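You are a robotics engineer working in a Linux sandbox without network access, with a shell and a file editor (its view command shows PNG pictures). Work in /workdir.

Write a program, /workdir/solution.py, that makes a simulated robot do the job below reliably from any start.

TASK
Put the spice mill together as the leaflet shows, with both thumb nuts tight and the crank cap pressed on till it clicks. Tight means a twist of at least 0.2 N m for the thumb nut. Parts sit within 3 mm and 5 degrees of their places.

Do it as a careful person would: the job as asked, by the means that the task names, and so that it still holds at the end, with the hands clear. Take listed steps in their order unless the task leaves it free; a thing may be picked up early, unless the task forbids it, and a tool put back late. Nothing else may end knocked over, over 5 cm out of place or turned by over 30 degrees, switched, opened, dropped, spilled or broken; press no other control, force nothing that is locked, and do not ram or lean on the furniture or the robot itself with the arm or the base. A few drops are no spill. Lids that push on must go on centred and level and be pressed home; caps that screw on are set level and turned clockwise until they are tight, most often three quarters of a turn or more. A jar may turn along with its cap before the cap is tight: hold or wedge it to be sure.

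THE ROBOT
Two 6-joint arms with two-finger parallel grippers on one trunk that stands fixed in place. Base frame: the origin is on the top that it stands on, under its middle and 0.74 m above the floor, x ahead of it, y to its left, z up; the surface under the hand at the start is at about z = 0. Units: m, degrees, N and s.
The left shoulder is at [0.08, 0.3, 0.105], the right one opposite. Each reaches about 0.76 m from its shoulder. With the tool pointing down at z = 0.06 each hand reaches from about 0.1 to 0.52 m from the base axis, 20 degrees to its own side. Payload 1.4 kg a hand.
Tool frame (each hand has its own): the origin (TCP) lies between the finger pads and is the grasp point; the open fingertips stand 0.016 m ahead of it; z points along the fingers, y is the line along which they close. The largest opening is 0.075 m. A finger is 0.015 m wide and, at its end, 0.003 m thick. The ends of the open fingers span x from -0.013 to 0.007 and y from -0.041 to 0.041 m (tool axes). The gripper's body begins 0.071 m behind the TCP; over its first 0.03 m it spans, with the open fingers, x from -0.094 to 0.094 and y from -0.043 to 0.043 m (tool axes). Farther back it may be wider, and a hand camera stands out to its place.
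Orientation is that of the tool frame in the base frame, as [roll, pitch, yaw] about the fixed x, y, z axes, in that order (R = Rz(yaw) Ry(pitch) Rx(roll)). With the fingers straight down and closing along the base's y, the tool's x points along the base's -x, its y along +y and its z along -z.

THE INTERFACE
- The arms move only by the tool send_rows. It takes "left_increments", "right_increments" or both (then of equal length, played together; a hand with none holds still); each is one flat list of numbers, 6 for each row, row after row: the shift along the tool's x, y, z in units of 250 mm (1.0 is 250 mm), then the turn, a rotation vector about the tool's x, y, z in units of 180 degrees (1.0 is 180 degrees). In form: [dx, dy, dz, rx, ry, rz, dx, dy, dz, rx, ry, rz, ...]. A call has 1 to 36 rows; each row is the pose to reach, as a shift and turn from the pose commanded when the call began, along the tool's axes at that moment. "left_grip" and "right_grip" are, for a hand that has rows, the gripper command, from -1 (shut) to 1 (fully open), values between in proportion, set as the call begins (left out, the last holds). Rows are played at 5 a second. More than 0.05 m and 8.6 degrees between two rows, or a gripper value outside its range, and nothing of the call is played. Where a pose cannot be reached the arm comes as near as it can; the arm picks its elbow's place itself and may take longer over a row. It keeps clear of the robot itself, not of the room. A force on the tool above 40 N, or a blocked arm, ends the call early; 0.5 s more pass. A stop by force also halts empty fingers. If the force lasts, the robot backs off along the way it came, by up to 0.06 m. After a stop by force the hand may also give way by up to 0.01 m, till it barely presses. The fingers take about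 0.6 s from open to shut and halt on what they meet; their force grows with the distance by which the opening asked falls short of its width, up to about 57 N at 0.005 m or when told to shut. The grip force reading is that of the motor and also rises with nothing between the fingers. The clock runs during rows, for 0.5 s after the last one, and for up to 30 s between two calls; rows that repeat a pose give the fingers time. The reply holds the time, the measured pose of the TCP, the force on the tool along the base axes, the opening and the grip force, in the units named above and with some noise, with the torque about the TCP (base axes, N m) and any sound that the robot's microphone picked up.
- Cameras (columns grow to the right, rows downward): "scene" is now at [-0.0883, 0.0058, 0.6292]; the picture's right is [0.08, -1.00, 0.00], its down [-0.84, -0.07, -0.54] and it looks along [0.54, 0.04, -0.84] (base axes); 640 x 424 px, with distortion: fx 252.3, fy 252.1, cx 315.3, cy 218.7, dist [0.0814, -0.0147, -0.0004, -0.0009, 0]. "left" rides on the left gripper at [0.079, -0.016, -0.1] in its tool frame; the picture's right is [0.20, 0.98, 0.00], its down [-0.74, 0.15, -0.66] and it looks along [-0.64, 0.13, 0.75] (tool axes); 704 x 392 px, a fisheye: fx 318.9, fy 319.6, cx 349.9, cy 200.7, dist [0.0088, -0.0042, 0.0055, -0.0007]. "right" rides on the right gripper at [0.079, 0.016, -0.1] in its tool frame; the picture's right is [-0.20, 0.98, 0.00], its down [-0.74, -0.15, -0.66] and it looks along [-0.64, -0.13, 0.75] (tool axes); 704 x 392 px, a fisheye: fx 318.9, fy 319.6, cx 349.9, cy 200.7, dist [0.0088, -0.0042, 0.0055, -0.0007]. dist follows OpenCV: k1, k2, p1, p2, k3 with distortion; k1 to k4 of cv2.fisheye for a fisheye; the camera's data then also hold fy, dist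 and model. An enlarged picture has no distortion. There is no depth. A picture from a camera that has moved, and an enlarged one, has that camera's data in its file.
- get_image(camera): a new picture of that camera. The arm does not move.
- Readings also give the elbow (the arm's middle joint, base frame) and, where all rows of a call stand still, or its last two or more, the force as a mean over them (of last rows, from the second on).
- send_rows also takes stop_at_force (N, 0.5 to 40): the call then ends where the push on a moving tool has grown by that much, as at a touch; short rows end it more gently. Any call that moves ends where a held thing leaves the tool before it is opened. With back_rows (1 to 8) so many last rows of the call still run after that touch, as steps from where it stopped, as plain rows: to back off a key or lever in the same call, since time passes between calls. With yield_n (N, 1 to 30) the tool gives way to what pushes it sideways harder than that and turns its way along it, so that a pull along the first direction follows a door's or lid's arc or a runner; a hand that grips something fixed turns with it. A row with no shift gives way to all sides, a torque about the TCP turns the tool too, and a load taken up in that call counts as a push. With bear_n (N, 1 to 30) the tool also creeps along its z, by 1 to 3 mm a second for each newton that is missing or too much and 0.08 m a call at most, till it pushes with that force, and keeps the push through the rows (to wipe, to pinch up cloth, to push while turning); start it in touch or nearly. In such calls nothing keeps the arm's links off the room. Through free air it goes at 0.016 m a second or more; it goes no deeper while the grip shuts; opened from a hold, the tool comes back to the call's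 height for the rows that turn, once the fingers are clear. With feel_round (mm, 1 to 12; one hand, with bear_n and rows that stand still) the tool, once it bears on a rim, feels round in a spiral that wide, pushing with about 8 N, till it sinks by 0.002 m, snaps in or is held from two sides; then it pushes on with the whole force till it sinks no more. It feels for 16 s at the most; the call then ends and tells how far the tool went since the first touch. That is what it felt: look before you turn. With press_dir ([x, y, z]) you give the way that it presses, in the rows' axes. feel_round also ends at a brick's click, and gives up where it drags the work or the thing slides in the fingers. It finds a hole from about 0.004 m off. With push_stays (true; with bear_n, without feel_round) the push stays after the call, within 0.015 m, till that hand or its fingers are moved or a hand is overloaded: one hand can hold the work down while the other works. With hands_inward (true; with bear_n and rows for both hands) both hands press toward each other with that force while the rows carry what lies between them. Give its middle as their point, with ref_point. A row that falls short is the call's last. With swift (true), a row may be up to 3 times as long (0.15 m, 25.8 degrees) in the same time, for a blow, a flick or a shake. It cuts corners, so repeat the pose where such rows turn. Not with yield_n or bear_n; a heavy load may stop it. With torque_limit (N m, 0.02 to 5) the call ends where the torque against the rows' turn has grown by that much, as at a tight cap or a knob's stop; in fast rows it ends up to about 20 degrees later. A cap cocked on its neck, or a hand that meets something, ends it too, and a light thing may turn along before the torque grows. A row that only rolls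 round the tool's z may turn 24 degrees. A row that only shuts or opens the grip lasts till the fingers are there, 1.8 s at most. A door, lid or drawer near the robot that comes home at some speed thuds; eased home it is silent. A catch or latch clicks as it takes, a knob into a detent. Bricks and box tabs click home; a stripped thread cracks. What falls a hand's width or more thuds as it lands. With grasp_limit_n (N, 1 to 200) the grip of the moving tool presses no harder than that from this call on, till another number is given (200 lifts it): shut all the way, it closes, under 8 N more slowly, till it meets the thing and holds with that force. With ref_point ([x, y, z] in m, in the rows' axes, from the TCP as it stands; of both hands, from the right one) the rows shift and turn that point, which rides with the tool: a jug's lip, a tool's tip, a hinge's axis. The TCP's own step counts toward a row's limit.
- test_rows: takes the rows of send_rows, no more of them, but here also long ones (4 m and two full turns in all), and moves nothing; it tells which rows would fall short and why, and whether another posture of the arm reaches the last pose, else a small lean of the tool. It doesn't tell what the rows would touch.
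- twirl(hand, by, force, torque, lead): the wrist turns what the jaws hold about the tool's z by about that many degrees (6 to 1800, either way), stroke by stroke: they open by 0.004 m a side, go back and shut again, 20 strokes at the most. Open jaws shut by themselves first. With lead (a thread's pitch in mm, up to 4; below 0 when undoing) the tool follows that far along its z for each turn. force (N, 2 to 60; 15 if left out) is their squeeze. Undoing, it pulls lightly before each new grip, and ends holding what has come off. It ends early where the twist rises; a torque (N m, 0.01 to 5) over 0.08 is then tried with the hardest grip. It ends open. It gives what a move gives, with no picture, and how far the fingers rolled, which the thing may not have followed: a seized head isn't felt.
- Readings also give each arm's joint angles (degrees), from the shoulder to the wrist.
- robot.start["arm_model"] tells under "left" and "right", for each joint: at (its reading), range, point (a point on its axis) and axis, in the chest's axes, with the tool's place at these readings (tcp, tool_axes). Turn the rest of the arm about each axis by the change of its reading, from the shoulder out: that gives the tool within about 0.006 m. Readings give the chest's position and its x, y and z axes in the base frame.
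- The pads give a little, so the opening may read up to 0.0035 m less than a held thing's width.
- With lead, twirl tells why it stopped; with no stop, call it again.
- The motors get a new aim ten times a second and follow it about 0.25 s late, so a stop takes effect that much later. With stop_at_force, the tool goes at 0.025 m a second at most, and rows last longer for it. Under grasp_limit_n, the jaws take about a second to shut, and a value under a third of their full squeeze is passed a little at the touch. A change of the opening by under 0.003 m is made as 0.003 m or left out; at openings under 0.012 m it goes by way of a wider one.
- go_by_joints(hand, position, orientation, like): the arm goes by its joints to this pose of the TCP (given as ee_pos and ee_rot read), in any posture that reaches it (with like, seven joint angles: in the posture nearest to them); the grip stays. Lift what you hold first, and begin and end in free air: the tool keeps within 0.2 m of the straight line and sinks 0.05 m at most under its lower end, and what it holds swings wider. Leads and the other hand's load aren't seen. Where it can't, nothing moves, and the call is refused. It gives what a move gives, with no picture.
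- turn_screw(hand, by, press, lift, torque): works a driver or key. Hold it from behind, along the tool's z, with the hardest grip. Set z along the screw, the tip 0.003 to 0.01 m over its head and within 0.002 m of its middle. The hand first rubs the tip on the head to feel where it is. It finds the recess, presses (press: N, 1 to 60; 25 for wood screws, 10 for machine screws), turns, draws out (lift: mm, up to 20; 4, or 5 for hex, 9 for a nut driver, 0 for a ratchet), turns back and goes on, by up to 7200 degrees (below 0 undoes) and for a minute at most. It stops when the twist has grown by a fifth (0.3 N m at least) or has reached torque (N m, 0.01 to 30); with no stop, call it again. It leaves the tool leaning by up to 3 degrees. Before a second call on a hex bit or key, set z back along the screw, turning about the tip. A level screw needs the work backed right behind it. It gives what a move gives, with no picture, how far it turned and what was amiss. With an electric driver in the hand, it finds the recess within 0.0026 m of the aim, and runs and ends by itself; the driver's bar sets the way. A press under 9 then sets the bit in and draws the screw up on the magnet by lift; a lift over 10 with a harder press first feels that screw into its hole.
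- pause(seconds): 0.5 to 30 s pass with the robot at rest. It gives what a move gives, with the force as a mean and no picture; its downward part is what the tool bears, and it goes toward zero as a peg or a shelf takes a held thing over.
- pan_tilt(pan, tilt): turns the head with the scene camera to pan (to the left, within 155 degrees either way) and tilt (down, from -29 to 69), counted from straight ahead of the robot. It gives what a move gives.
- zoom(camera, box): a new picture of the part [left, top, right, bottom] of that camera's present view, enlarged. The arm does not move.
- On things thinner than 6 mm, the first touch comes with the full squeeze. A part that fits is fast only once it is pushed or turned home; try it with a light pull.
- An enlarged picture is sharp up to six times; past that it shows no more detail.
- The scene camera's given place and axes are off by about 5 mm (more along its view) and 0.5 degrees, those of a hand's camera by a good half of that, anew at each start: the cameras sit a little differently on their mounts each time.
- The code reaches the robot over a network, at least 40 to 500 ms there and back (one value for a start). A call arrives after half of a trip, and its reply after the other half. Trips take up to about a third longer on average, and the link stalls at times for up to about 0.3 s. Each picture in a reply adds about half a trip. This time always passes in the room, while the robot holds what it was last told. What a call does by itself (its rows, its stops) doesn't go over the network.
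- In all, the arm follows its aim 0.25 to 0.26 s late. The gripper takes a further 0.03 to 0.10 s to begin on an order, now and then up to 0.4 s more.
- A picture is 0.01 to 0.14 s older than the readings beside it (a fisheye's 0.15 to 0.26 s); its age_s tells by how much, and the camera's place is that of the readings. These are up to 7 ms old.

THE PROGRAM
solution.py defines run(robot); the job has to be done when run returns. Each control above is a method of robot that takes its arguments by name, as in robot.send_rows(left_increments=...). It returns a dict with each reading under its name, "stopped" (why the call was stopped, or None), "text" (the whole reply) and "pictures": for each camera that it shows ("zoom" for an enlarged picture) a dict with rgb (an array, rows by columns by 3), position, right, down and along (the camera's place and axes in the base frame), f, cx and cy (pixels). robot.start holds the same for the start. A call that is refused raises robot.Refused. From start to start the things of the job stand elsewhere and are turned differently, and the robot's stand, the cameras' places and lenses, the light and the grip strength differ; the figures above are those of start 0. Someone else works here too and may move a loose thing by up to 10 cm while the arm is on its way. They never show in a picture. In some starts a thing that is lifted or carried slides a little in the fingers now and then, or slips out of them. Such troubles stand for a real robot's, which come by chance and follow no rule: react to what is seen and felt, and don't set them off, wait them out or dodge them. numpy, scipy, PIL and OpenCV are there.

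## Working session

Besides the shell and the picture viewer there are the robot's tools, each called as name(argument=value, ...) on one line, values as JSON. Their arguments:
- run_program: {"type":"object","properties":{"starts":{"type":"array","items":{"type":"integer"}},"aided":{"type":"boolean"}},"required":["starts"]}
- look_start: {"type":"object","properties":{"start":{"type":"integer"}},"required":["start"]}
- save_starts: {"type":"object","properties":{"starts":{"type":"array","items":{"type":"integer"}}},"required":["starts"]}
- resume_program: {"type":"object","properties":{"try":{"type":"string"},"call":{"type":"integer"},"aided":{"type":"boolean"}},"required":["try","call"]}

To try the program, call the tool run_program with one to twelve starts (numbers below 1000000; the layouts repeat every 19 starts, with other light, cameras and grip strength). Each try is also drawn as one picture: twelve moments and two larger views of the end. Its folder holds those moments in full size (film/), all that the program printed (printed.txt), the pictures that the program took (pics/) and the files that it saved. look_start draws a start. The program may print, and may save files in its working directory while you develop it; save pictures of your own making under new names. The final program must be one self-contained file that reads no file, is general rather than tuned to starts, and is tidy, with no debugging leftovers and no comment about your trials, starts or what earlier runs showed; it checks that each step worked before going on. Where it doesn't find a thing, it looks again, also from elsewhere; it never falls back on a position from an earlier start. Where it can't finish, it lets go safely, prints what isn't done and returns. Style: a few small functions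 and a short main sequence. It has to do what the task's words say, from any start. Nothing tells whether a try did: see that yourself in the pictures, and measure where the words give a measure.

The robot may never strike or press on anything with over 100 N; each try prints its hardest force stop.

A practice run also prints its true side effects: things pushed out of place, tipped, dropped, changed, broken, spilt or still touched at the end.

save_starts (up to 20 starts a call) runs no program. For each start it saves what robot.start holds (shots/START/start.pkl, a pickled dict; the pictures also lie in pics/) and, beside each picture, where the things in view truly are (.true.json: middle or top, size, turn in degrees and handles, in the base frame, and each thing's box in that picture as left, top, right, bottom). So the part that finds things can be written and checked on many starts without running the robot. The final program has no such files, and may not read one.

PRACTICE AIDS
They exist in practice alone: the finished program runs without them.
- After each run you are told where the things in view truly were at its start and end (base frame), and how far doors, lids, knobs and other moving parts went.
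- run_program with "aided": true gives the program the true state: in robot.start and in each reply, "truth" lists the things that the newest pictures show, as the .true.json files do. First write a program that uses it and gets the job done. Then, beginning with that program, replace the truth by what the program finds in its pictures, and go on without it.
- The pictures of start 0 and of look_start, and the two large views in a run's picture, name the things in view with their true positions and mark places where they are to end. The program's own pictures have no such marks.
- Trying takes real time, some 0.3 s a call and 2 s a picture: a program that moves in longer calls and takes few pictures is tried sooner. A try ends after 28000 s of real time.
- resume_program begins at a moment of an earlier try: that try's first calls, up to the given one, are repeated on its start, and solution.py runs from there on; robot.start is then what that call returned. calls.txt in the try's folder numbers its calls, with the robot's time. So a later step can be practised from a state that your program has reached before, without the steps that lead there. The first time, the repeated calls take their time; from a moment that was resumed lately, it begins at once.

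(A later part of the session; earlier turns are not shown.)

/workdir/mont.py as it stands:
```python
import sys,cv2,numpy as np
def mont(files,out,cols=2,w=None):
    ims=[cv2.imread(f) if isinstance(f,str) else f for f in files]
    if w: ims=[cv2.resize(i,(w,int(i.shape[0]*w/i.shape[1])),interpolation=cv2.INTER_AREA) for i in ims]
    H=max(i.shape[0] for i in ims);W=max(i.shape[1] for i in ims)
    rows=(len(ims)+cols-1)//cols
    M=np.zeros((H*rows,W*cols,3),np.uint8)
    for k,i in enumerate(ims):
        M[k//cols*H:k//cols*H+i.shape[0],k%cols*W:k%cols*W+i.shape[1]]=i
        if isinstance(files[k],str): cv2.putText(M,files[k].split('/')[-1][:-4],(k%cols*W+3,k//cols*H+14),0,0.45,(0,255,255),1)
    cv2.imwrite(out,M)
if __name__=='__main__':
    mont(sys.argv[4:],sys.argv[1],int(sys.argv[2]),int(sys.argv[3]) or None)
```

View /workdir/tmp/a.png

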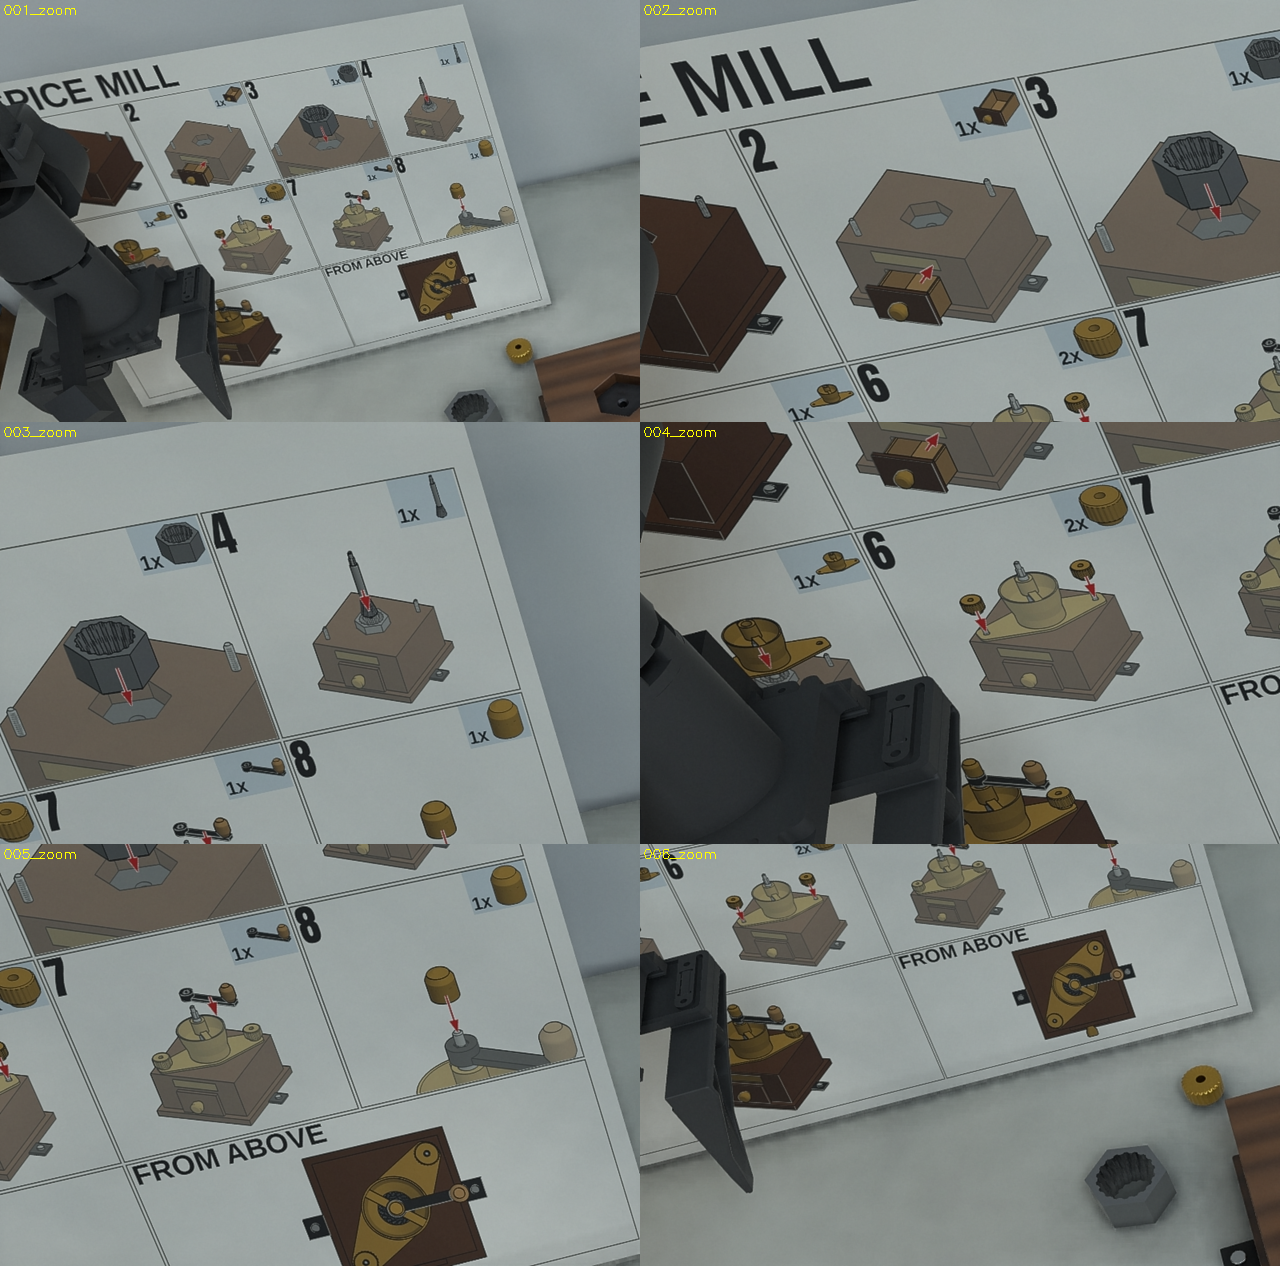

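View /workdir/tmp/b.png

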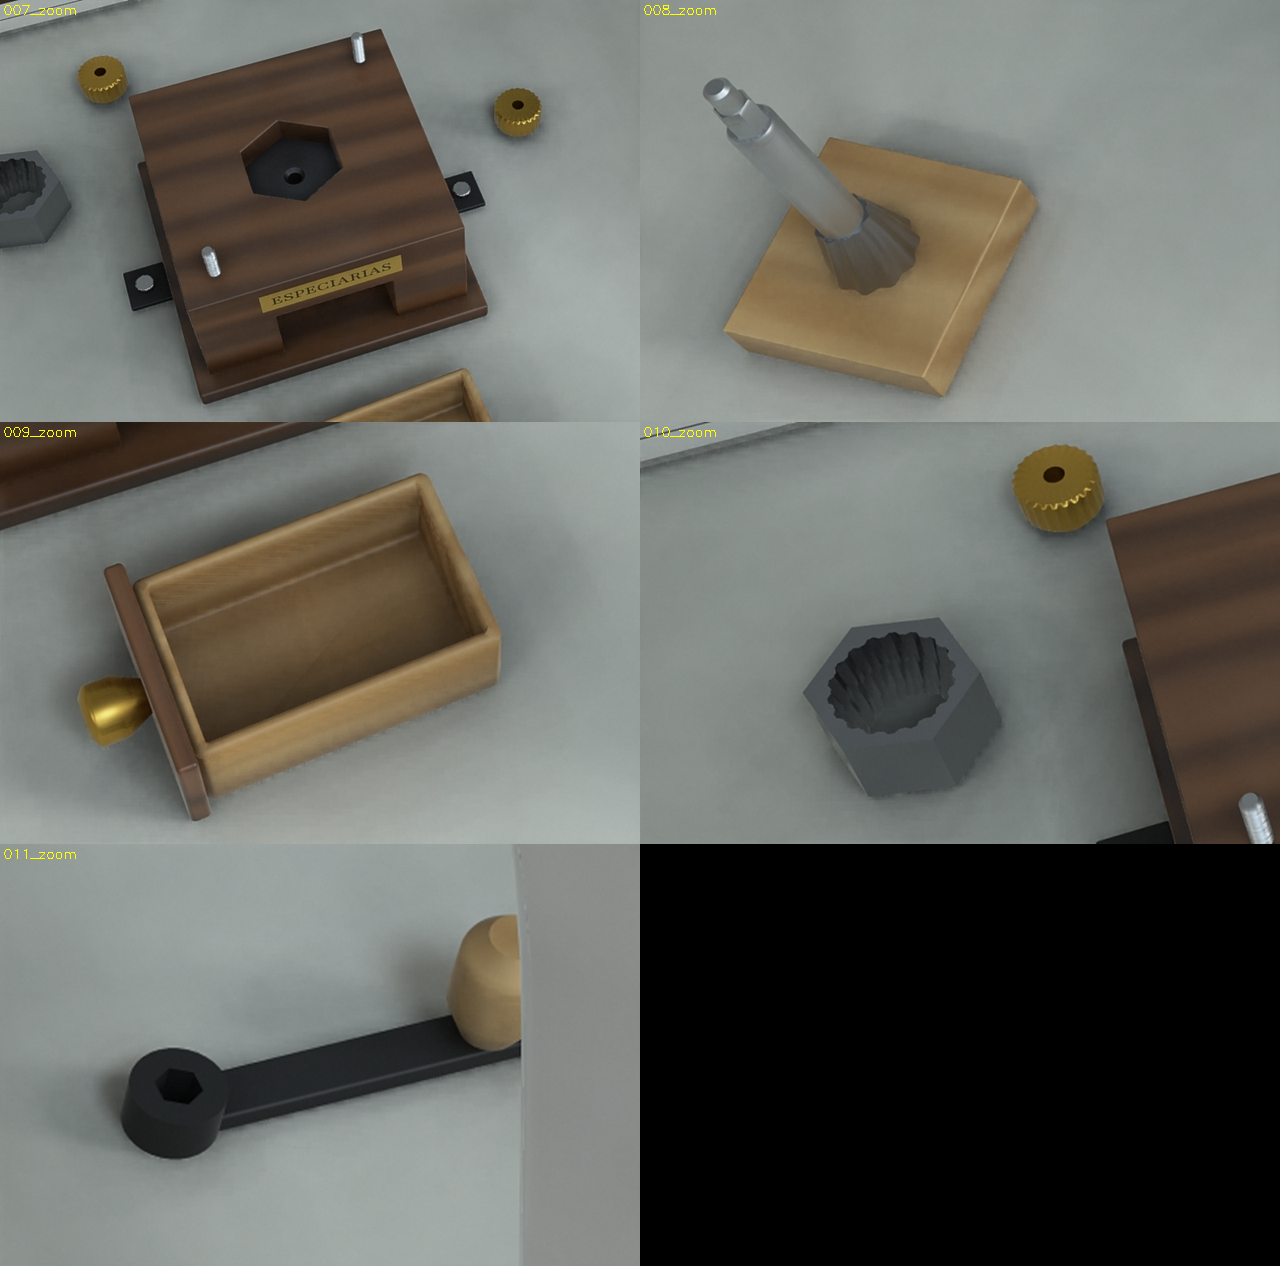

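```bash
cd /workdir; cat > solution.py <<'E'
import numpy as np, time, pickle
from scipy.spatial.transform import Rotation as Ro
def pose(r,h):
    return np.array(r[h+'_ee_pos']), Ro.from_euler('xyz',r[h+'_ee_rot'],degrees=True).as_matrix()
def run(robot):
    print([a for a in dir(robot) if not a.startswith('_')])
    t=time.time()
    r=robot.go_by_joints(hand='right',position=[0.33,-0.08,0.17],orientation=[180,0,180])
    print(time.time()-t, r['text'], r['pictures'].keys())
    t=time.time()
    r=robot.send_rows(right_increments=[0,0,0,0,0,0])
    print(time.time()-t, r['text'], list(r['pictures'].keys()))
    t=time.time()
    r=robot.get_image(camera='right')
    print(time.time()-t, r['text'], list(r['pictures'].keys()))
    for ax in (0,1,2):
      for d in [1]*8+[-1]*16+[1]*8:
        v=[0]*6; v[ax]=d*0.001/0.25
        t=time.time()
        r=robot.send_rows(right_increments=v)
        print(ax,d,round(time.time()-t,2),r['time'],r['right_ee_pos'],r['right_ee_rot'],r['right_wrist_force'],r['right_joint angles'])
    robot.zoom(camera='scene',box=[240,40,400,220])
    robot.zoom(camera='right',box=[200,0,500,200])
E
```

```text
(no output)
```

run_program(starts=[1])

```text
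start 1: the program crashed; ended at 0 s after 1 calls; force stops 0; side effects: none; picture: runs/004_start1/film.png
truly, at the start (base frame, m): mill drawer middle [0.176, -0.065, 0.02], turned -177.0 degrees; ring burr middle [0.395, 0.071, 0.013], turned -12.0 degrees; burr spindle middle [0.254, 0.168, 0.063], turned -123.0 degrees; brass hopper middle [0.548, -0.31, 0.032], turned 50.0 degrees; mill crank middle [0.327, -0.386, 0.016], turned -93.0 degrees; thumb nut middle [0.464, 0.012, 0.009], turned 167.0 degrees; thumb nut middle [0.36, -0.204, 0.009], turned 98.0 degrees; crank cap middle [0.119, 0.124, 0.009], turned -164.0 degrees; spindle block middle [0.254, 0.168, 0.008], turned -123.0 degrees; leaflet middle [0.623, 0.175, 0.133], turned -90.0 degrees; wooden key middle [0.315, 0.711, 0.006], turned -87.0 degrees
truly, at the end (base frame, m): mill drawer middle [0.176, -0.065, 0.02], turned -177.0 degrees; ring burr middle [0.395, 0.071, 0.013], turned -12.0 degrees; burr spindle middle [0.254, 0.168, 0.063], turned -123.0 degrees; brass hopper middle [0.548, -0.31, 0.032], turned 50.0 degrees; mill crank middle [0.327, -0.386, 0.016], turned -93.0 degrees; thumb nut middle [0.464, 0.012, 0.009], turned 167.0 degrees; thumb nut middle [0.36, -0.204, 0.009], turned 98.0 degrees; crank cap middle [0.119, 0.124, 0.009], turned -164.0 degrees; spindle block middle [0.254, 0.168, 0.008], turned -123.0 degrees; leaflet middle [0.623, 0.175, 0.133], turned -90.0 degrees; wooden key middle [0.315, 0.711, 0.006], turned -87.0 degrees
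['Refused', 'start']
Traceback (most recent call last):
  File "solution.py", line 8, in run
    r=robot.go_by_joints(hand='right',position=[0.33,-0.08,0.17],orientation=[180,0,180])
Refused: it found no way there; nothing moved
```

```bash
cd /workdir; d=$(ls -d runs/* | tail -1); ls $d/pics | head -20; cat $d/printed.txt
```

```text
000_left.json
000_left.png
000_right.json
000_right.png
000_scene.json
000_scene.png
['Refused', 'start']
Traceback (most recent call last):
  File "solution.py", line 8, in run
    r=robot.go_by_joints(hand='right',position=[0.33,-0.08,0.17],orientation=[180,0,180])
Refused: it found no way there; nothing moved
```

```bash
cd /workdir; cat > kin0.py <<'E'
import numpy as np, pickle
from scipy.spatial.transform import Rotation as Ro
from scipy.optimize import least_squares
s=pickle.load(open('shots/1/start.pkl','rb'))
def fk(h,q):
    m=s['arm_model'][h]
    T=np.eye(4)
    for i in (0,1,3,4,5,6):
        R=Ro.from_rotvec(np.array(m['axis'][i])*np.radians(q[i]-m['at'][i])).as_matrix()
        p=np.array(m['point'][i]); A=np.eye(4);A[:3,:3]=R;A[:3,3]=p-R@p
        T=T@A
    E=np.eye(4);E[:3,:3]=np.array(m['tool_axes']).T;E[:3,3]=m['tcp']
    T=T@E; T[2,3]+=0.105
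    return T
if __name__=='__main__':
    for h in ('left','right'):
        print(fk(h,s[h+'_joint angles']).round(4), Ro.from_euler('xyz',s[h+'_ee_rot'],degrees=True).as_matrix().round(4))
        print(fk(h,[0,0,0,90,90,90,0]).round(4))
        m=s['arm_model'][h]
        for k in m: print(k,m[k])
    for i in range(19):
        t=pickle.load(open(f'shots/{i}/start.pkl','rb'))
        p=t['pictures']
        print(i,t['head pan, tilt'],p['scene']['position'],p['scene']['f'],p['scene']['rgb'].shape,p['left']['f'],p['right']['f'],p['left']['rgb'].shape,t['chest position'],t['arm_model']['left']['point'][0],t['left_grip_width'],end=' ')
        for h in ('left','right'):
            R=Ro.from_euler('xyz',t[h+'_ee_rot'],degrees=True).as_matrix()
            print((R.T@(p[h]['position']-t[h+'_ee_pos'])).round(4),(R.T@p[h]['along']).round(3),end=' ')
        print()
E
python3 kin0.py
```

```text
[[-1.     -0.0035 -0.0038  0.3983]
 [-0.0035  0.9998 -0.0192  0.292 ]
 [ 0.0039 -0.0191 -0.9998  0.1152]
 [ 0.      0.      0.      1.    ]] [[-1.     -0.0053 -0.0051]
 [-0.0052  0.9998 -0.0192]
 [ 0.0052 -0.0192 -0.9998]]
[[-1.000e+00  0.000e+00 -1.000e-04  2.810e-01]
 [ 0.000e+00  1.000e+00 -0.000e+00  3.000e-01]
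 [ 1.000e-04  1.000e-04 -1.000e+00  1.887e-01]
 [ 0.000e+00  0.000e+00  0.000e+00  1.000e+00]]
at [0.67, 24.9, 0.0, 76.41, 78.93, 88.91, 0.93]
range [[-148.0, 173.0], [-88.0, 118.0], [0.0, 0.0], [2.0, 175.0], [-88.0, 88.0], [2.0, 178.0], [-118.0, 118.0]]
point [[0.06, 0.3, -0.0409], [0.08, 0.2997, 0.0], [0.08, 0.2997, 0.0], [0.1911, 0.2984, 0.2395], [0.4431, 0.2955, 0.2503], [0.4823, 0.2951, 0.1761], [0.4427, 0.2949, 0.141]]
axis [[0.0, 0.0, -1.0], [0.0116, 0.9999, 0.0], [0.0, 0.0, 0.0], [0.0116, 0.9999, 0.0], [0.0116, 0.9999, 0.0], [0.9999, -0.0116, -0.0043], [0.0045, 0.019, 0.9998]]
slides [False, False, False, False, False, False, False]
tcp [0.3981, 0.2922, 0.0102]
tool_axes [[-1.0, -0.0045, 0.0046], [-0.0046, 0.9998, -0.0189], [-0.0045, -0.019, -0.9998]]
[[-1.      0.0037 -0.0072  0.3999]
 [ 0.0035  0.9998  0.0192 -0.2927]
 [ 0.0073  0.0192 -0.9998  0.1223]
 [ 0.      0.      0.      1.    ]] [[-1.      0.0036 -0.0052]
 [ 0.0035  0.9998  0.0192]
 [ 0.0052  0.0192 -0.9998]]
[[-1.000e+00  1.000e-04  0.000e+00  2.810e-01]
 [ 0.000e+00  1.000e+00  0.000e+00 -3.000e-01]
 [ 0.000e+00  1.000e-04 -1.000e+00  1.887e-01]
 [ 0.000e+00  0.000e+00  0.000e+00  1.000e+00]]
at [0.61, 25.57, 0.0, 73.77, 80.97, 88.91, 0.85]
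range [[-148.0, 173.0], [-88.0, 118.0], [0.0, 0.0], [2.0, 175.0], [-88.0, 88.0], [2.0, 178.0], [-118.0, 118.0]]
point [[0.06, -0.3, -0.0409], [0.08, -0.2998, 0.0], [0.08, -0.2998, 0.0], [0.194, -0.2986, 0.2382], [0.4454, -0.2959, 0.2576], [0.4845, -0.2955, 0.1834], [0.4448, -0.2953, 0.1483]]
axis [[0.0, 0.0, 1.0], [-0.0106, 0.9999, 0.0], [0.0, 0.0, 0.0], [-0.0106, 0.9999, 0.0], [-0.0106, 0.9999, 0.0], [-0.9999, -0.0106, 0.0054], [-0.0056, 0.019, -0.9998]]
slides [False, False, False, False, False, False, False]
tcp [0.4001, -0.2926, 0.0176]
tool_axes [[-1.0, 0.0042, 0.0057], [0.0044, 0.9998, 0.019], [-0.0056, 0.019, -0.9998]]
0 [4.6, 57.0] [-0.0883  0.0058  0.6292] 252.3 (424, 640, 3) 318.9 318.9 (392, 704, 3) [0.0001, 0.0001, 0.1049] [0.06, 0.3, -0.0409] 0.0749 [ 0.0794 -0.0163 -0.0999] [-0.642  0.133  0.755] [ 0.0798  0.015  -0.1003] [-0.642 -0.133  0.755] 
1 [-20.2, 55.3] [-0.0908 -0.0255  0.6312] 330.2 (424, 640, 3) 318.9 318.9 (392, 704, 3) [0.0001, 0.0, 0.105] [0.06, 0.3, -0.0409] 0.075 [ 0.078  -0.0162 -0.0998] [-0.644  0.133  0.754] [ 0.0776  0.0174 -0.1004] [-0.643 -0.133  0.754] 
2 [-15.9, 64.7] [-0.0998 -0.0172  0.6201] 280.7 (424, 640, 3) 318.9 318.9 (392, 704, 3) [0.0, 0.0001, 0.105] [0.06, 0.3, -0.0409] 0.075 [ 0.0791 -0.0158 -0.0998] [-0.643  0.132  0.754] [ 0.0804  0.0167 -0.1006] [-0.644 -0.133  0.753] 
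3 [3.3, 53.8] [-0.0847  0.0044  0.6332] 316.5 (424, 640, 3) 318.9 318.9 (392, 704, 3) [0.0, -0.0001, 0.1051] [0.06, 0.3, -0.0409] 0.0751 [ 0.0783 -0.0164 -0.0999] [-0.643  0.134  0.754] [ 0.0771  0.0163 -0.1005] [-0.643 -0.134  0.755] 
4 [15.2, 66.3] [-0.1016  0.0159  0.6183] 251.2 (424, 640, 3) 318.9 318.9 (392, 704, 3) [-0.0001, -0.0, 0.1048] [0.06, 0.3, -0.0409] 0.0749 [ 0.0783 -0.0169 -0.1   ] [-0.641  0.133  0.756] [ 0.0777  0.0156 -0.1002] [-0.641 -0.134  0.756] 
5 [2.5, 55.6] [-0.0866  0.0032  0.631 ] 312.2 (424, 640, 3) 318.9 318.9 (392, 704, 3) [-0.0, 0.0002, 0.105] [0.06, 0.3, -0.0409] 0.075 [ 0.0789 -0.0168 -0.1   ] [-0.644  0.132  0.753] [ 0.0783  0.0154 -0.1004] [-0.643 -0.135  0.753] 
6 [0.8, 63.0] [-0.0953  0.0009  0.622 ] 260.3 (424, 640, 3) 318.9 318.9 (392, 704, 3) [0.0, -0.0, 0.1049] [0.06, 0.3, -0.0409] 0.075 [ 0.0791 -0.0163 -0.0999] [-0.643  0.134  0.754] [ 0.0797  0.0162 -0.1002] [-0.644 -0.134  0.754] 
7 [15.4, 56.6] [-0.0902  0.0192  0.6296] 266.3 (424, 640, 3) 318.9 318.9 (392, 704, 3) [0.0001, -0.0001, 0.1049] [0.06, 0.3, -0.0409] 0.0749 [ 0.0787 -0.0159 -0.1003] [-0.642  0.132  0.755] [ 0.0789  0.017  -0.1002] [-0.643 -0.134  0.754] 
8 [-10.3, 55.2] [-0.0874 -0.0133  0.6315] 313.0 (424, 640, 3) 318.9 318.9 (392, 704, 3) [-0.0003, 0.0001, 0.1049] [0.06, 0.3, -0.0409] 0.0749 [ 0.0791 -0.0164 -0.0999] [-0.642  0.134  0.754] [ 0.0795  0.0149 -0.1004] [-0.643 -0.134  0.754] 
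9 [16.3, 60.3] [-0.0947  0.0191  0.6251] 256.9 (424, 640, 3) 318.9 318.9 (392, 704, 3) [-0.0002, 0.0002, 0.105] [0.06, 0.3, -0.0409] 0.0749 [ 0.0787 -0.015  -0.1002] [-0.643  0.133  0.755] [ 0.0794  0.0178 -0.1004] [-0.643 -0.134  0.754] 
10 [-0.7, 58.9] [-0.0903 -0.0009  0.6268] 258.0 (424, 640, 3) 318.9 318.9 (392, 704, 3) [0.0001, -0.0, 0.1051] [0.06, 0.3, -0.0409] 0.0751 [ 0.0786 -0.017  -0.0999] [-0.644  0.135  0.753] [ 0.0776  0.0153 -0.1003] [-0.644 -0.132  0.754] 
11 [8.1, 63.8] [-0.0969  0.0091  0.6212] 268.1 (424, 640, 3) 318.9 318.9 (392, 704, 3) [-0.0002, 0.0002, 0.1049] [0.06, 0.3, -0.0409] 0.075 [ 0.0786 -0.0166 -0.1002] [-0.643  0.134  0.754] [ 0.0782  0.0154 -0.1002] [-0.643 -0.133  0.754] 
12 [9.0, 58.0] [-0.0901  0.0111  0.6279] 285.2 (424, 640, 3) 318.9 318.9 (392, 704, 3) [-0.0001, 0.0001, 0.105] [0.06, 0.3, -0.0409] 0.0749 [ 0.0791 -0.016  -0.0999] [-0.643  0.133  0.754] [ 0.0801  0.0169 -0.1005] [-0.643 -0.131  0.755] 
13 [4.4, 61.6] [-0.0937  0.0052  0.6236] 236.1 (424, 640, 3) 318.9 318.9 (392, 704, 3) [-0.0001, -0.0, 0.105] [0.06, 0.3, -0.0409] 0.075 [ 0.0783 -0.017  -0.0998] [-0.642  0.134  0.755] [ 0.0772  0.0156 -0.1005] [-0.644 -0.131  0.754] 
14 [-17.0, 57.6] [-0.0919 -0.0208  0.6284] 267.2 (424, 640, 3) 318.9 318.9 (392, 704, 3) [0.0001, 0.0, 0.1049] [0.06, 0.3, -0.0409] 0.0751 [ 0.0783 -0.0168 -0.1002] [-0.643  0.134  0.754] [ 0.0774  0.0159 -0.1004] [-0.643 -0.134  0.754] 
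15 [-8.3, 63.2] [-0.0962 -0.0093  0.6218] 239.1 (424, 640, 3) 318.9 318.9 (392, 704, 3) [-0.0001, 0.0, 0.1049] [0.06, 0.3, -0.0409] 0.0752 [ 0.0781 -0.0165 -0.1   ] [-0.643  0.133  0.755] [ 0.0778  0.0165 -0.1003] [-0.643 -0.134  0.754] 
16 [-11.0, 51.9] [-0.084  -0.0148  0.6358] 242.9 (424, 640, 3) 318.9 318.9 (392, 704, 3) [-0.0001, 0.0002, 0.105] [0.06, 0.3, -0.0409] 0.075 [ 0.0791 -0.0158 -0.0998] [-0.643  0.135  0.754] [ 0.0797  0.0166 -0.1006] [-0.643 -0.132  0.754] 
17 [21.9, 52.1] [-0.0884  0.0287  0.6354] 248.2 (424, 640, 3) 318.9 318.9 (392, 704, 3) [0.0002, 0.0001, 0.1049] [0.06, 0.3, -0.0409] 0.075 [ 0.0792 -0.0169 -0.1   ] [-0.643  0.134  0.754] [ 0.079   0.015  -0.1004] [-0.643 -0.133  0.754] 
18 [-5.6, 49.5] [-0.0806 -0.0077  0.6391] 288.8 (424, 640, 3) 318.9 318.9 (392, 704, 3) [-0.0001, -0.0001, 0.1049] [0.06, 0.3, -0.0409] 0.075 [ 0.0778 -0.0161 -0.1001] [-0.643  0.131  0.754] [ 0.0775  0.0171 -0.1007] [-0.643 -0.135  0.754] 
```

```bash
cd /workdir; cat > solution.py <<'E'
import numpy as np, time, pickle
from scipy.spatial.transform import Rotation as Ro
def run(robot):
    t=time.time()
    r=robot.go_by_joints(hand='right',position=[0.33,-0.1,0.14],orientation=[180,0,-150])
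    print(time.time()-t, r['text'], r['pictures'].keys())
    t=time.time()
    r=robot.send_rows(right_increments=[0,0,0,0,0,0])
    print(time.time()-t, r['text'], list(r['pictures'].keys()))
    t=time.time()
    r=robot.get_image(camera='right')
    print(time.time()-t, r['text'], list(r['pictures'].keys()))
    for ax in (0,1,2):
      for d in [1]*4+[-1]*8+[1]*4:
        v=[0]*6; v[ax]=d*0.002/0.25
        t=time.time()
        r=robot.send_rows(right_increments=v)
        print(ax,d,round(time.time()-t,2),r['time'],r['right_ee_pos'],r['right_ee_rot'],r['right_wrist_force'],r['right_joint angles'])
    robot.zoom(camera='scene',box=[220,40,400,220])
    robot.zoom(camera='right',box=[200,0,500,200])
    robot.get_image(camera='left')
E
```

```text
(no output)
```

run_program(starts=[1], aided=true)

```text
start 1: the program ran to its end; ended at 47 s after 54 calls; force stops 0; side effects: none; picture: runs/005_start1/film.png
truly, at the start (base frame, m): mill drawer middle [0.176, -0.065, 0.02], turned -177.0 degrees; ring burr middle [0.395, 0.071, 0.013], turned -12.0 degrees; burr spindle middle [0.254, 0.168, 0.063], turned -123.0 degrees; brass hopper middle [0.548, -0.31, 0.032], turned 50.0 degrees; mill crank middle [0.327, -0.386, 0.016], turned -93.0 degrees; thumb nut middle [0.464, 0.012, 0.009], turned 167.0 degrees; thumb nut middle [0.36, -0.204, 0.009], turned 98.0 degrees; crank cap middle [0.119, 0.124, 0.009], turned -164.0 degrees; spindle block middle [0.254, 0.168, 0.008], turned -123.0 degrees; leaflet middle [0.623, 0.175, 0.133], turned -90.0 degrees; wooden key middle [0.315, 0.711, 0.006], turned -87.0 degrees
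truly, at the end (base frame, m): mill drawer middle [0.176, -0.065, 0.02], turned -177.0 degrees; ring burr middle [0.395, 0.071, 0.013], turned -12.0 degrees; burr spindle middle [0.254, 0.168, 0.063], turned -123.0 degrees; brass hopper middle [0.548, -0.31, 0.032], turned 50.0 degrees; mill crank middle [0.327, -0.386, 0.016], turned -93.0 degrees; thumb nut middle [0.464, 0.012, 0.009], turned 167.0 degrees; thumb nut middle [0.36, -0.204, 0.009], turned 98.0 degrees; crank cap middle [0.119, 0.124, 0.009], turned -164.0 degrees; spindle block middle [0.254, 0.168, 0.008], turned -123.0 degrees; leaflet middle [0.623, 0.175, 0.133], turned -90.0 degrees; wooden key middle [0.315, 0.711, 0.006], turned -87.0 degrees
35, -0.0998, 0.1372] [179.1, -0.1, -150.1] [3.7, 3.0, 2.2] [35.1, 25.2, 0.0, 70.9, 83.9, 89.1, 5.2]
1 1 0.18 28.8 [0.3334, -0.0998, 0.1372] [179.1, -0.1, -150.1] [1.9, 1.6, -0.1] [35.1, 25.2, 0.0, 70.8, 83.9, 89.1, 5.2]
1 1 0.2 29.7 [0.333, -0.0993, 0.1372] [179.1, -0.1, -150.0] [2.7, 2.9, 1.6] [35.2, 25.2, 0.0, 70.9, 83.9, 89.1, 5.2]
1 1 0.19 30.6 [0.3324, -0.0987, 0.1374] [179.1, -0.1, -149.9] [0.9, 1.6, 1.2] [35.3, 25.2, 0.0, 70.9, 83.9, 89.1, 5.2]
1 1 0.2 31.6 [0.3322, -0.0985, 0.1374] [179.1, -0.1, -149.8] [1.1, 0.1, 0.1] [35.4, 25.2, 0.0, 70.9, 83.9, 89.1, 5.2]
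2 1 0.2 32.5 [0.3322, -0.0983, 0.1374] [179.1, -0.1, -149.8] [2.8, 0.5, 0.7] [35.4, 25.2, 0.0, 70.9, 83.9, 89.1, 5.3]
2 1 0.36 33.4 [0.3315, -0.0985, 0.1363] [179.1, -0.2, -149.8] [3.6, 0.7, 2.4] [35.4, 25.2, 0.0, 71.2, 83.8, 89.1, 5.3]
2 1 0.19 34.3 [0.3293, -0.1001, 0.1338] [179.2, -0.9, -149.8] [3.4, 2.6, 2.2] [35.4, 25.2, 0.0, 71.9, 83.8, 89.1, 5.3]
2 1 0.18 35.2 [0.328, -0.1011, 0.1313] [179.2, -1.4, -149.8] [4.0, 2.4, 1.5] [35.4, 25.1, 0.0, 72.6, 83.5, 89.1, 5.3]
2 -1 0.19 36.1 [0.3284, -0.1008, 0.1312] [179.2, -1.3, -149.8] [2.5, 1.2, 0.0] [35.4, 25.1, 0.0, 72.6, 83.4, 89.1, 5.3]
2 -1 0.19 37.0 [0.3283, -0.1008, 0.1313] [179.2, -1.3, -149.8] [2.0, 0.6, -0.5] [35.5, 25.1, 0.0, 72.6, 83.5, 89.1, 5.3]
2 -1 0.2 37.9 [0.3281, -0.1009, 0.1314] [179.2, -1.3, -149.8] [0.2, -0.5, -1.8] [35.5, 25.1, 0.0, 72.6, 83.5, 89.1, 5.3]
2 -1 0.4 38.8 [0.3281, -0.101, 0.1316] [179.2, -1.4, -149.8] [-1.4, -0.9, -1.5] [35.4, 25.1, 0.0, 72.5, 83.6, 89.1, 5.3]
2 -1 0.19 39.7 [0.3295, -0.1, 0.1333] [179.2, -0.9, -149.8] [-1.5, -2.2, -2.0] [35.4, 25.2, 0.0, 72.0, 83.7, 89.1, 5.3]
2 -1 0.19 40.6 [0.3307, -0.0989, 0.1356] [179.1, -0.5, -149.8] [-1.9, -0.8, -2.1] [35.5, 25.2, 0.0, 71.4, 83.8, 89.1, 5.3]
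2 -1 0.19 41.5 [0.3309, -0.0989, 0.1384] [179.1, -0.3, -149.8] [-1.7, -2.3, -2.7] [35.5, 25.2, 0.0, 70.7, 84.4, 89.1, 5.3]
2 -1 0.18 42.4 [0.3309, -0.0987, 0.1411] [179.1, -0.2, -149.8] [-1.4, -1.9, -3.5] [35.5, 25.2, 0.0, 70.1, 84.9, 89.1, 5.3]
2 1 0.18 43.4 [0.3308, -0.0987, 0.1412] [179.1, -0.2, -149.8] [-1.0, -1.1, -2.1] [35.5, 25.2, 0.0, 70.1, 84.9, 89.1, 5.3]
2 1 0.34 44.3 [0.3311, -0.0986, 0.1411] [179.1, -0.1, -149.8] [0.8, 0.7, -0.9] [35.5, 25.2, 0.0, 70.1, 84.8, 89.1, 5.3]
2 1 0.18 45.2 [0.3312, -0.0985, 0.1411] [179.1, -0.1, -149.8] [1.9, 1.4, 2.1] [35.5, 25.1, 0.0, 70.1, 84.7, 89.1, 5.3]
2 1 0.18 46.1 [0.3312, -0.0984, 0.1409] [179.1, -0.1, -149.8] [3.3, 2.0, 2.4] [35.5, 25.1, 0.0, 70.2, 84.7, 89.1, 5.3]
```

```bash
cd /workdir; d=$(ls -d runs/* | tail -1); ls $d/pics | head -20; cat $d/printed.txt | cut -c1-200
```

```text
000_left.json
000_left.png
000_right.json
000_right.png
000_scene.json
000_scene.png
003_right.json
003_right.png
060_zoom.json
060_zoom.png
061_zoom.json
061_zoom.png
062_left.json
062_left.png
0.3225593566894531 time: 1.2
left_ee_pos: [0.3981, 0.2921, 0.1152]
left_ee_rot: [-178.9, -0.2, -179.8]
left_wrist_force: [1.0, 0.4, -0.8]
left_wrist_torque: [0.0, 0.0, -0.02]
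left_grip_width: 0.075
left_grasp_force: 0.1
left_joint angles: [0.7, 24.9, 0.0, 76.4, 78.9, 88.9, 0.9]
left_elbow: [0.1909, 0.298, 0.3442]
right_ee_pos: [0.3294, -0.0947, 0.1335]
right_ee_rot: [178.9, 0.2, -148.6]
right_wrist_force: [-2.1, -0.3, -2.4]
right_wrist_torque: [0.1, -0.04, 0.08]
right_grip_width: 0.075
right_grasp_force: 0.2
right_joint angles: [36.2, 24.8, 0.0, 72.3, 82.6, 89.0, 4.7]
right_elbow: [0.1658, -0.2231, 0.3451]
chest position: [0.0001, 0.0, 0.105]
chest axes: [[1.0, 0.0, 0.0], [0.0, 1.0, 0.0], [0.0, 0.0, 1.0]]
head pan, tilt: [-20.2, 55.3] dict_keys([])
0.1904306411743164 time: 2.1
left_ee_pos: [0.3981, 0.292, 0.1152]
left_ee_rot: [-178.9, -0.2, -179.8]
left_wrist_force: [-0.2, -0.3, -1.2]
left_mean force: [0.17, 0.2, -0.04]
left_wrist_torque: [0.04, 0.0, -0.01]
left_grip_width: 0.075
left_grasp_force: 0.0
left_joint angles: [0.7, 24.9, 0.0, 76.4, 78.9, 88.9, 0.9]
left_elbow: [0.1909, 0.298, 0.3442]
right_ee_pos: [0.3279, -0.0955, 0.134]
right_ee_rot: [179.0, -0.2, -148.8]
right_wrist_force: [-2.8, -0.6, -2.9]
right_mean force: [-2.57, -1.38, -2.3]
right_wrist_torque: [0.05, -0.03, 0.06]
right_grip_width: 0.075
right_grasp_force: 0.1
right_joint angles: [36.2, 24.8, 0.0, 72.3, 83.0, 89.0, 5.0]
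right_elbow: [0.1649, -0.2231, 0.345]
right joints allow a turn about the tool's z of: [110.0, -130.0]
chest position: [0.0001, 0.0, 0.105]
chest axes: [[1.0, 0.0, 0.0], [0.0, 1.0, 0.0], [0.0, 0.0, 1.0]]
head pan, tilt: [-20.2, 55.3] []
0.8123173713684082 taken ['right']
0 1 0.21 3.4 [0.328, -0.0954, 0.1341] [179.0, -0.2, -148.9] [-0.9, 0.3, -1.6] [36.2, 24.7, 0.0, 72.3, 83.0, 89.0, 5.1]
0 1 0.19 4.3 [0.328, -0.0955, 0.1342] [179.0, -0.1, -149.0] [2.5, 2.0, 0.0] [36.2, 24.7, 0.0, 72.3, 83.0, 89.0, 5.1]
0 1 0.2 5.2 [0.3281, -0.0955, 0.1342] [179.0, -0.1, -149.0] [3.0, 2.8, 1.4] [36.1, 24.7, 0.0, 72.4, 82.9, 89.0, 5.1]
0 1 0.37 6.1 [0.3256, -0.0977, 0.1327] [179.0, -0.6, -149.0] [5.4, 3.6, 1.7] [36.1, 24.3, 0.0, 73.3, 82.9, 89.0, 5.1]
0 -1 0.19 7.0 [0.3256, -0.0977, 0.1332] [179.0, -0.5, -149.0] [2.0, 2.0, -0.3] [36.1, 24.2, 0.0, 73.3, 82.9, 89.0, 5.1]
0 -1 0.19 7.9 [0.3252, -0.098, 0.1334] [179.0, -0.6, -149.0] [-0.9, 0.3, -2.1] [36.1, 24.3, 0.0, 73.2, 83.0, 89.0, 5.2]
0 -1 0.18 8.8 [0.3256, -0.0978, 0.1339] [179.0, -0.5, -149.0] [-2.2, -0.8, -2.7] [36.1, 24.3, 0.0, 73.1, 83.0, 89.0, 5.2]
0 -1 0.19 9.7 [0.3276, -0.0964, 0.136] [179.0, 0.1, -149.1] [-3.5, -2.4, -3.0] [36.1, 24.3, 0.0, 72.4, 83.1, 89.0, 5.2]
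0 -1 0.23 10.7 [0.3298, -0.0947, 0.1396] [178.9, 0.8, -149.1] [-4.5, -3.2, -3.5] [36.1, 24.4, 0.0, 71.4, 83.3, 89.0, 5.2]
0 -1 0.38 11.6 [0.3305, -0.0941, 0.1409] [178.9, 1.1, -149.1] [-4.7, -2.7, -2.3] [36.1, 24.4, 0.0, 71.0, 83.4, 89.0, 5.2]
0 -1 0.2 12.5 [0.3323, -0.0932, 0.1424] [178.9, 1.3, -149.1] [-4.9, -3.6, -3.2] [36.1, 24.8, 0.0, 70.1, 83.7, 89.0, 5.2]
0 -1 0.2 13.4 [0.3344, -0.0919, 0.1421] [178.9, 1.2, -149.1] [-5.1, -3.5, -2.7] [36.0, 25.4, 0.0, 69.2, 84.0, 89.0, 5.2]
0 1 0.2 14.3 [0.3343, -0.092, 0.1421] [178.9, 1.2, -149.2] [-3.4, -1.9, -1.6] [36.0, 25.4, 0.0, 69.2, 84.0, 89.0, 5.2]
0 1 0.21 15.2 [0.3344, -0.092, 0.1421] [178.9, 1.3, -149.2] [1.2, 1.0, 0.1] [36.0, 25.4, 0.0, 69.3, 84.0, 89.0, 5.2]
0 1 0.21 16.1 [0.3344, -0.0921, 0.1421] [178.9, 1.3, -149.2] [1.8, 1.3, 1.8] [36.0, 25.3, 0.0, 69.4, 83.9, 89.0, 5.2]
0 1 0.35 17.0 [0.3319, -0.0941, 0.1391] [179.0, 0.5, -149.2] [2.5, 2.7, 2.1] [36.0, 25.3, 0.0, 70.3, 83.9, 89.0, 5.2]
1 1 0.21 17.9 [0.3311, -0.0936, 0.1389] [179.0, 0.4, -149.2] [2.6, 0.8, 1.2] [36.1, 25.3, 0.0, 70.4, 83.9, 89.0, 5.3]
1 1 0.19 18.9 [0.3306, -0.0928, 0.139] [179.0, 0.4, -149.3] [2.4, 1.4, 1.4] [36.3, 25.3, 0.0, 70.4, 83.9, 89.0, 5.6]
1 1 0.19 19.8 [0.3302, -0.0925, 0.139] [179.0, 0.4, -149.5] [2.2, 0.9, 0.7] [36.3, 25.2, 0.0, 70.4, 83.9, 89.0, 5.8]
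1 1 0.2 20.7 [0.3298, -0.0922, 0.1388] [179.0, 0.3, -149.7] [1.9, 0.7, 0.3] [36.3, 25.2, 0.0, 70.4, 83.9, 89.0, 6.1]
1 -1 0.19 21.6 [0.3298, -0.0921, 0.1388] [179.0, 0.4, -149.8] [2.9, 1.8, 1.6] [36.3, 25.2, 0.0, 70.4, 83.9, 89.0, 6.1]
1 -1 0.34 22.5 [0.3301, -0.0925, 0.1387] [179.0, 0.4, -149.8] [2.0, 2.4, 1.8] [36.3, 25.2, 0.0, 70.4, 83.9, 89.0, 6.1]
1 -1 0.19 23.4 [0.3304, -0.0932, 0.1387] [179.0, 0.3, -149.9] [2.2, 2.0, 0.9] [36.2, 25.2, 0.0, 70.4, 83.9, 89.0, 6.1]
1 -1 0.19 24.3 [0.3307, -0.0937, 0.1386] [179.0, 0.3, -150.0] [2.8, 1.7, 0.8] [36.1, 25.2, 0.0, 70.4, 83.9, 89.0, 6.1]
1 -1 0.19 25.2 [0.3304, -0.0945, 0.1382] [179.0, 0.1, -150.0] [3.3, 2.7, 2.6] [36.0, 25.2, 0.0, 70.7, 83.9, 89.0, 6.0]
1 -1 0.24 26.1 [0.3313, -0.0959, 0.1376] [179.0, 0.1, -150.1] [4.4, 3.7, 1.8] [35.7, 25.2, 0.0, 70.7, 83.9, 89.1, 5.8]
1 -1 0.2 27.0 [0.3325, -0.098, 0.1375] [179.1, 0.0, -150.1] [2.8, 2.6, 0.8] [35.4, 25.2, 0.0, 70.8, 83.9, 89.1, 5.5]
1 -1 0.34 27.9 [0.3335, -0.0998, 0.1372] [179.1, -0.1, -150.1] [3.7, 3.0, 2.2] [35.1, 25.2, 0.0, 70.9, 83.9, 89.1, 5.2]
1 1 0.18 28.8 [0.3334, -0.0998, 0.1372] [179.1, -0.1, -150.1] [1.9, 1.6, -0.1] [35.1, 25.2, 0.0, 70.8, 83.9, 89.1, 5.2]
1 1 0.2 29.7 [0.333, -0.0993, 0.1372] [179.1, -0.1, -150.0] [2.7, 2.9, 1.6] [35.2, 25.2, 0.0, 70.9, 83.9, 89.1, 5.2]
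1 1 0.19 30.6 [0.3324, -0.0987, 0.1374] [179.1, -0.1, -149.9] [0.9, 1.6, 1.2] [35.3, 25.2, 0.0, 70.9, 83.9, 89.1, 5.2]
1 1 0.2 31.6 [0.3322, -0.0985, 0.1374] [179.1, -0.1, -149.8] [1.1, 0.1, 0.1] [35.4, 25.2, 0.0, 70.9, 83.9, 89.1, 5.2]
2 1 0.2 32.5 [0.3322, -0.0983, 0.1374] [179.1, -0.1, -149.8] [2.8, 0.5, 0.7] [35.4, 25.2, 0.0, 70.9, 83.9, 89.1, 5.3]
2 1 0.36 33.4 [0.3315, -0.0985, 0.1363] [179.1, -0.2, -149.8] [3.6, 0.7, 2.4] [35.4, 25.2, 0.0, 71.2, 83.8, 89.1, 5.3]
2 1 0.19 34.3 [0.3293, -0.1001, 0.1338] [179.2, -0.9, -149.8] [3.4, 2.6, 2.2] [35.4, 25.2, 0.0, 71.9, 83.8, 89.1, 5.3]
2 1 0.18 35.2 [0.328, -0.1011, 0.1313] [179.2, -1.4, -149.8] [4.0, 2.4, 1.5] [35.4, 25.1, 0.0, 72.6, 83.5, 89.1, 5.3]
2 -1 0.19 36.1 [0.3284, -0.1008, 0.1312] [179.2, -1.3, -149.8] [2.5, 1.2, 0.0] [35.4, 25.1, 0.0, 72.6, 83.4, 89.1, 5.3]
2 -1 0.19 37.0 [0.3283, -0.1008, 0.1313] [179.2, -1.3, -149.8] [2.0, 0.6, -0.5] [35.5, 25.1, 0.0, 72.6, 83.5, 89.1, 5.3]
2 -1 0.2 37.9 [0.3281, -0.1009, 0.1314] [179.2, -1.3, -149.8] [0.2, -0.5, -1.8] [35.5, 25.1, 0.0, 72.6, 83.5, 89.1, 5.3]
2 -1 0.4 38.8 [0.3281, -0.101, 0.1316] [179.2, -1.4, -149.8] [-1.4, -0.9, -1.5] [35.4, 25.1, 0.0, 72.5, 83.6, 89.1, 5.3]
2 -1 0.19 39.7 [0.3295, -0.1, 0.1333] [179.2, -0.9, -149.8] [-1.5, -2.2, -2.0] [35.4, 25.2, 0.0, 72.0, 83.7, 89.1, 5.3]
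2 -1 0.19 40.6 [0.3307, -0.0989, 0.1356] [179.1, -0.5, -149.8] [-1.9, -0.8, -2.1] [35.5, 25.2, 0.0, 71.4, 83.8, 89.1, 5.3]
2 -1 0.19 41.5 [0.3309, -0.0989, 0.1384] [179.1, -0.3, -149.8] [-1.7, -2.3, -2.7] [35.5, 25.2, 0.0, 70.7, 84.4, 89.1, 5.3]
2 -1 0.18 42.4 [0.3309, -0.0987, 0.1411] [179.1, -0.2, -149.8] [-1.4, -1.9, -3.5] [35.5, 25.2, 0.0, 70.1, 84.9, 89.1, 5.3]
2 1 0.18 43.4 [0.3308, -0.0987, 0.1412] [179.1, -0.2, -149.8] [-1.0, -1.1, -2.1] [35.5, 25.2, 0.0, 70.1, 84.9, 89.1, 5.3]
2 1 0.34 44.3 [0.3311, -0.0986, 0.1411] [179.1, -0.1, -149.8] [0.8, 0.7, -0.9] [35.5, 25.2, 0.0, 70.1, 84.8, 89.1, 5.3]
2 1 0.18 45.2 [0.3312, -0.0985, 0.1411] [179.1, -0.1, -149.8] [1.9, 1.4, 2.1] [35.5, 25.1, 0.0, 70.1, 84.7, 89.1, 5.3]
2 1 0.18 46.1 [0.3312, -0.0984, 0.1409] [179.1, -0.1, -149.8] [3.3, 2.0, 2.4] [35.5, 25.1, 0.0, 70.2, 84.7, 89.1, 5.3]
```

```bash
cd /workdir; d=runs/005_start1; python3 mont.py tmp/a.png 2 0 $d/pics/003_right.png $d/pics/060_zoom.png $d/pics/061_zoom.png $d/pics/062_left.png; cat $d/pics/061_zoom.json
```

```text
{"position": [0.2569, -0.1244, 0.2416], "right": [-0.319, 0.9477, 0.0139], "down": [0.7204, 0.233, 0.6532], "along": [0.6158, 0.2184, -0.7571], "f": 592.8, "cx": 351.6, "cy": 587.6, "age_s": 0.222}
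```

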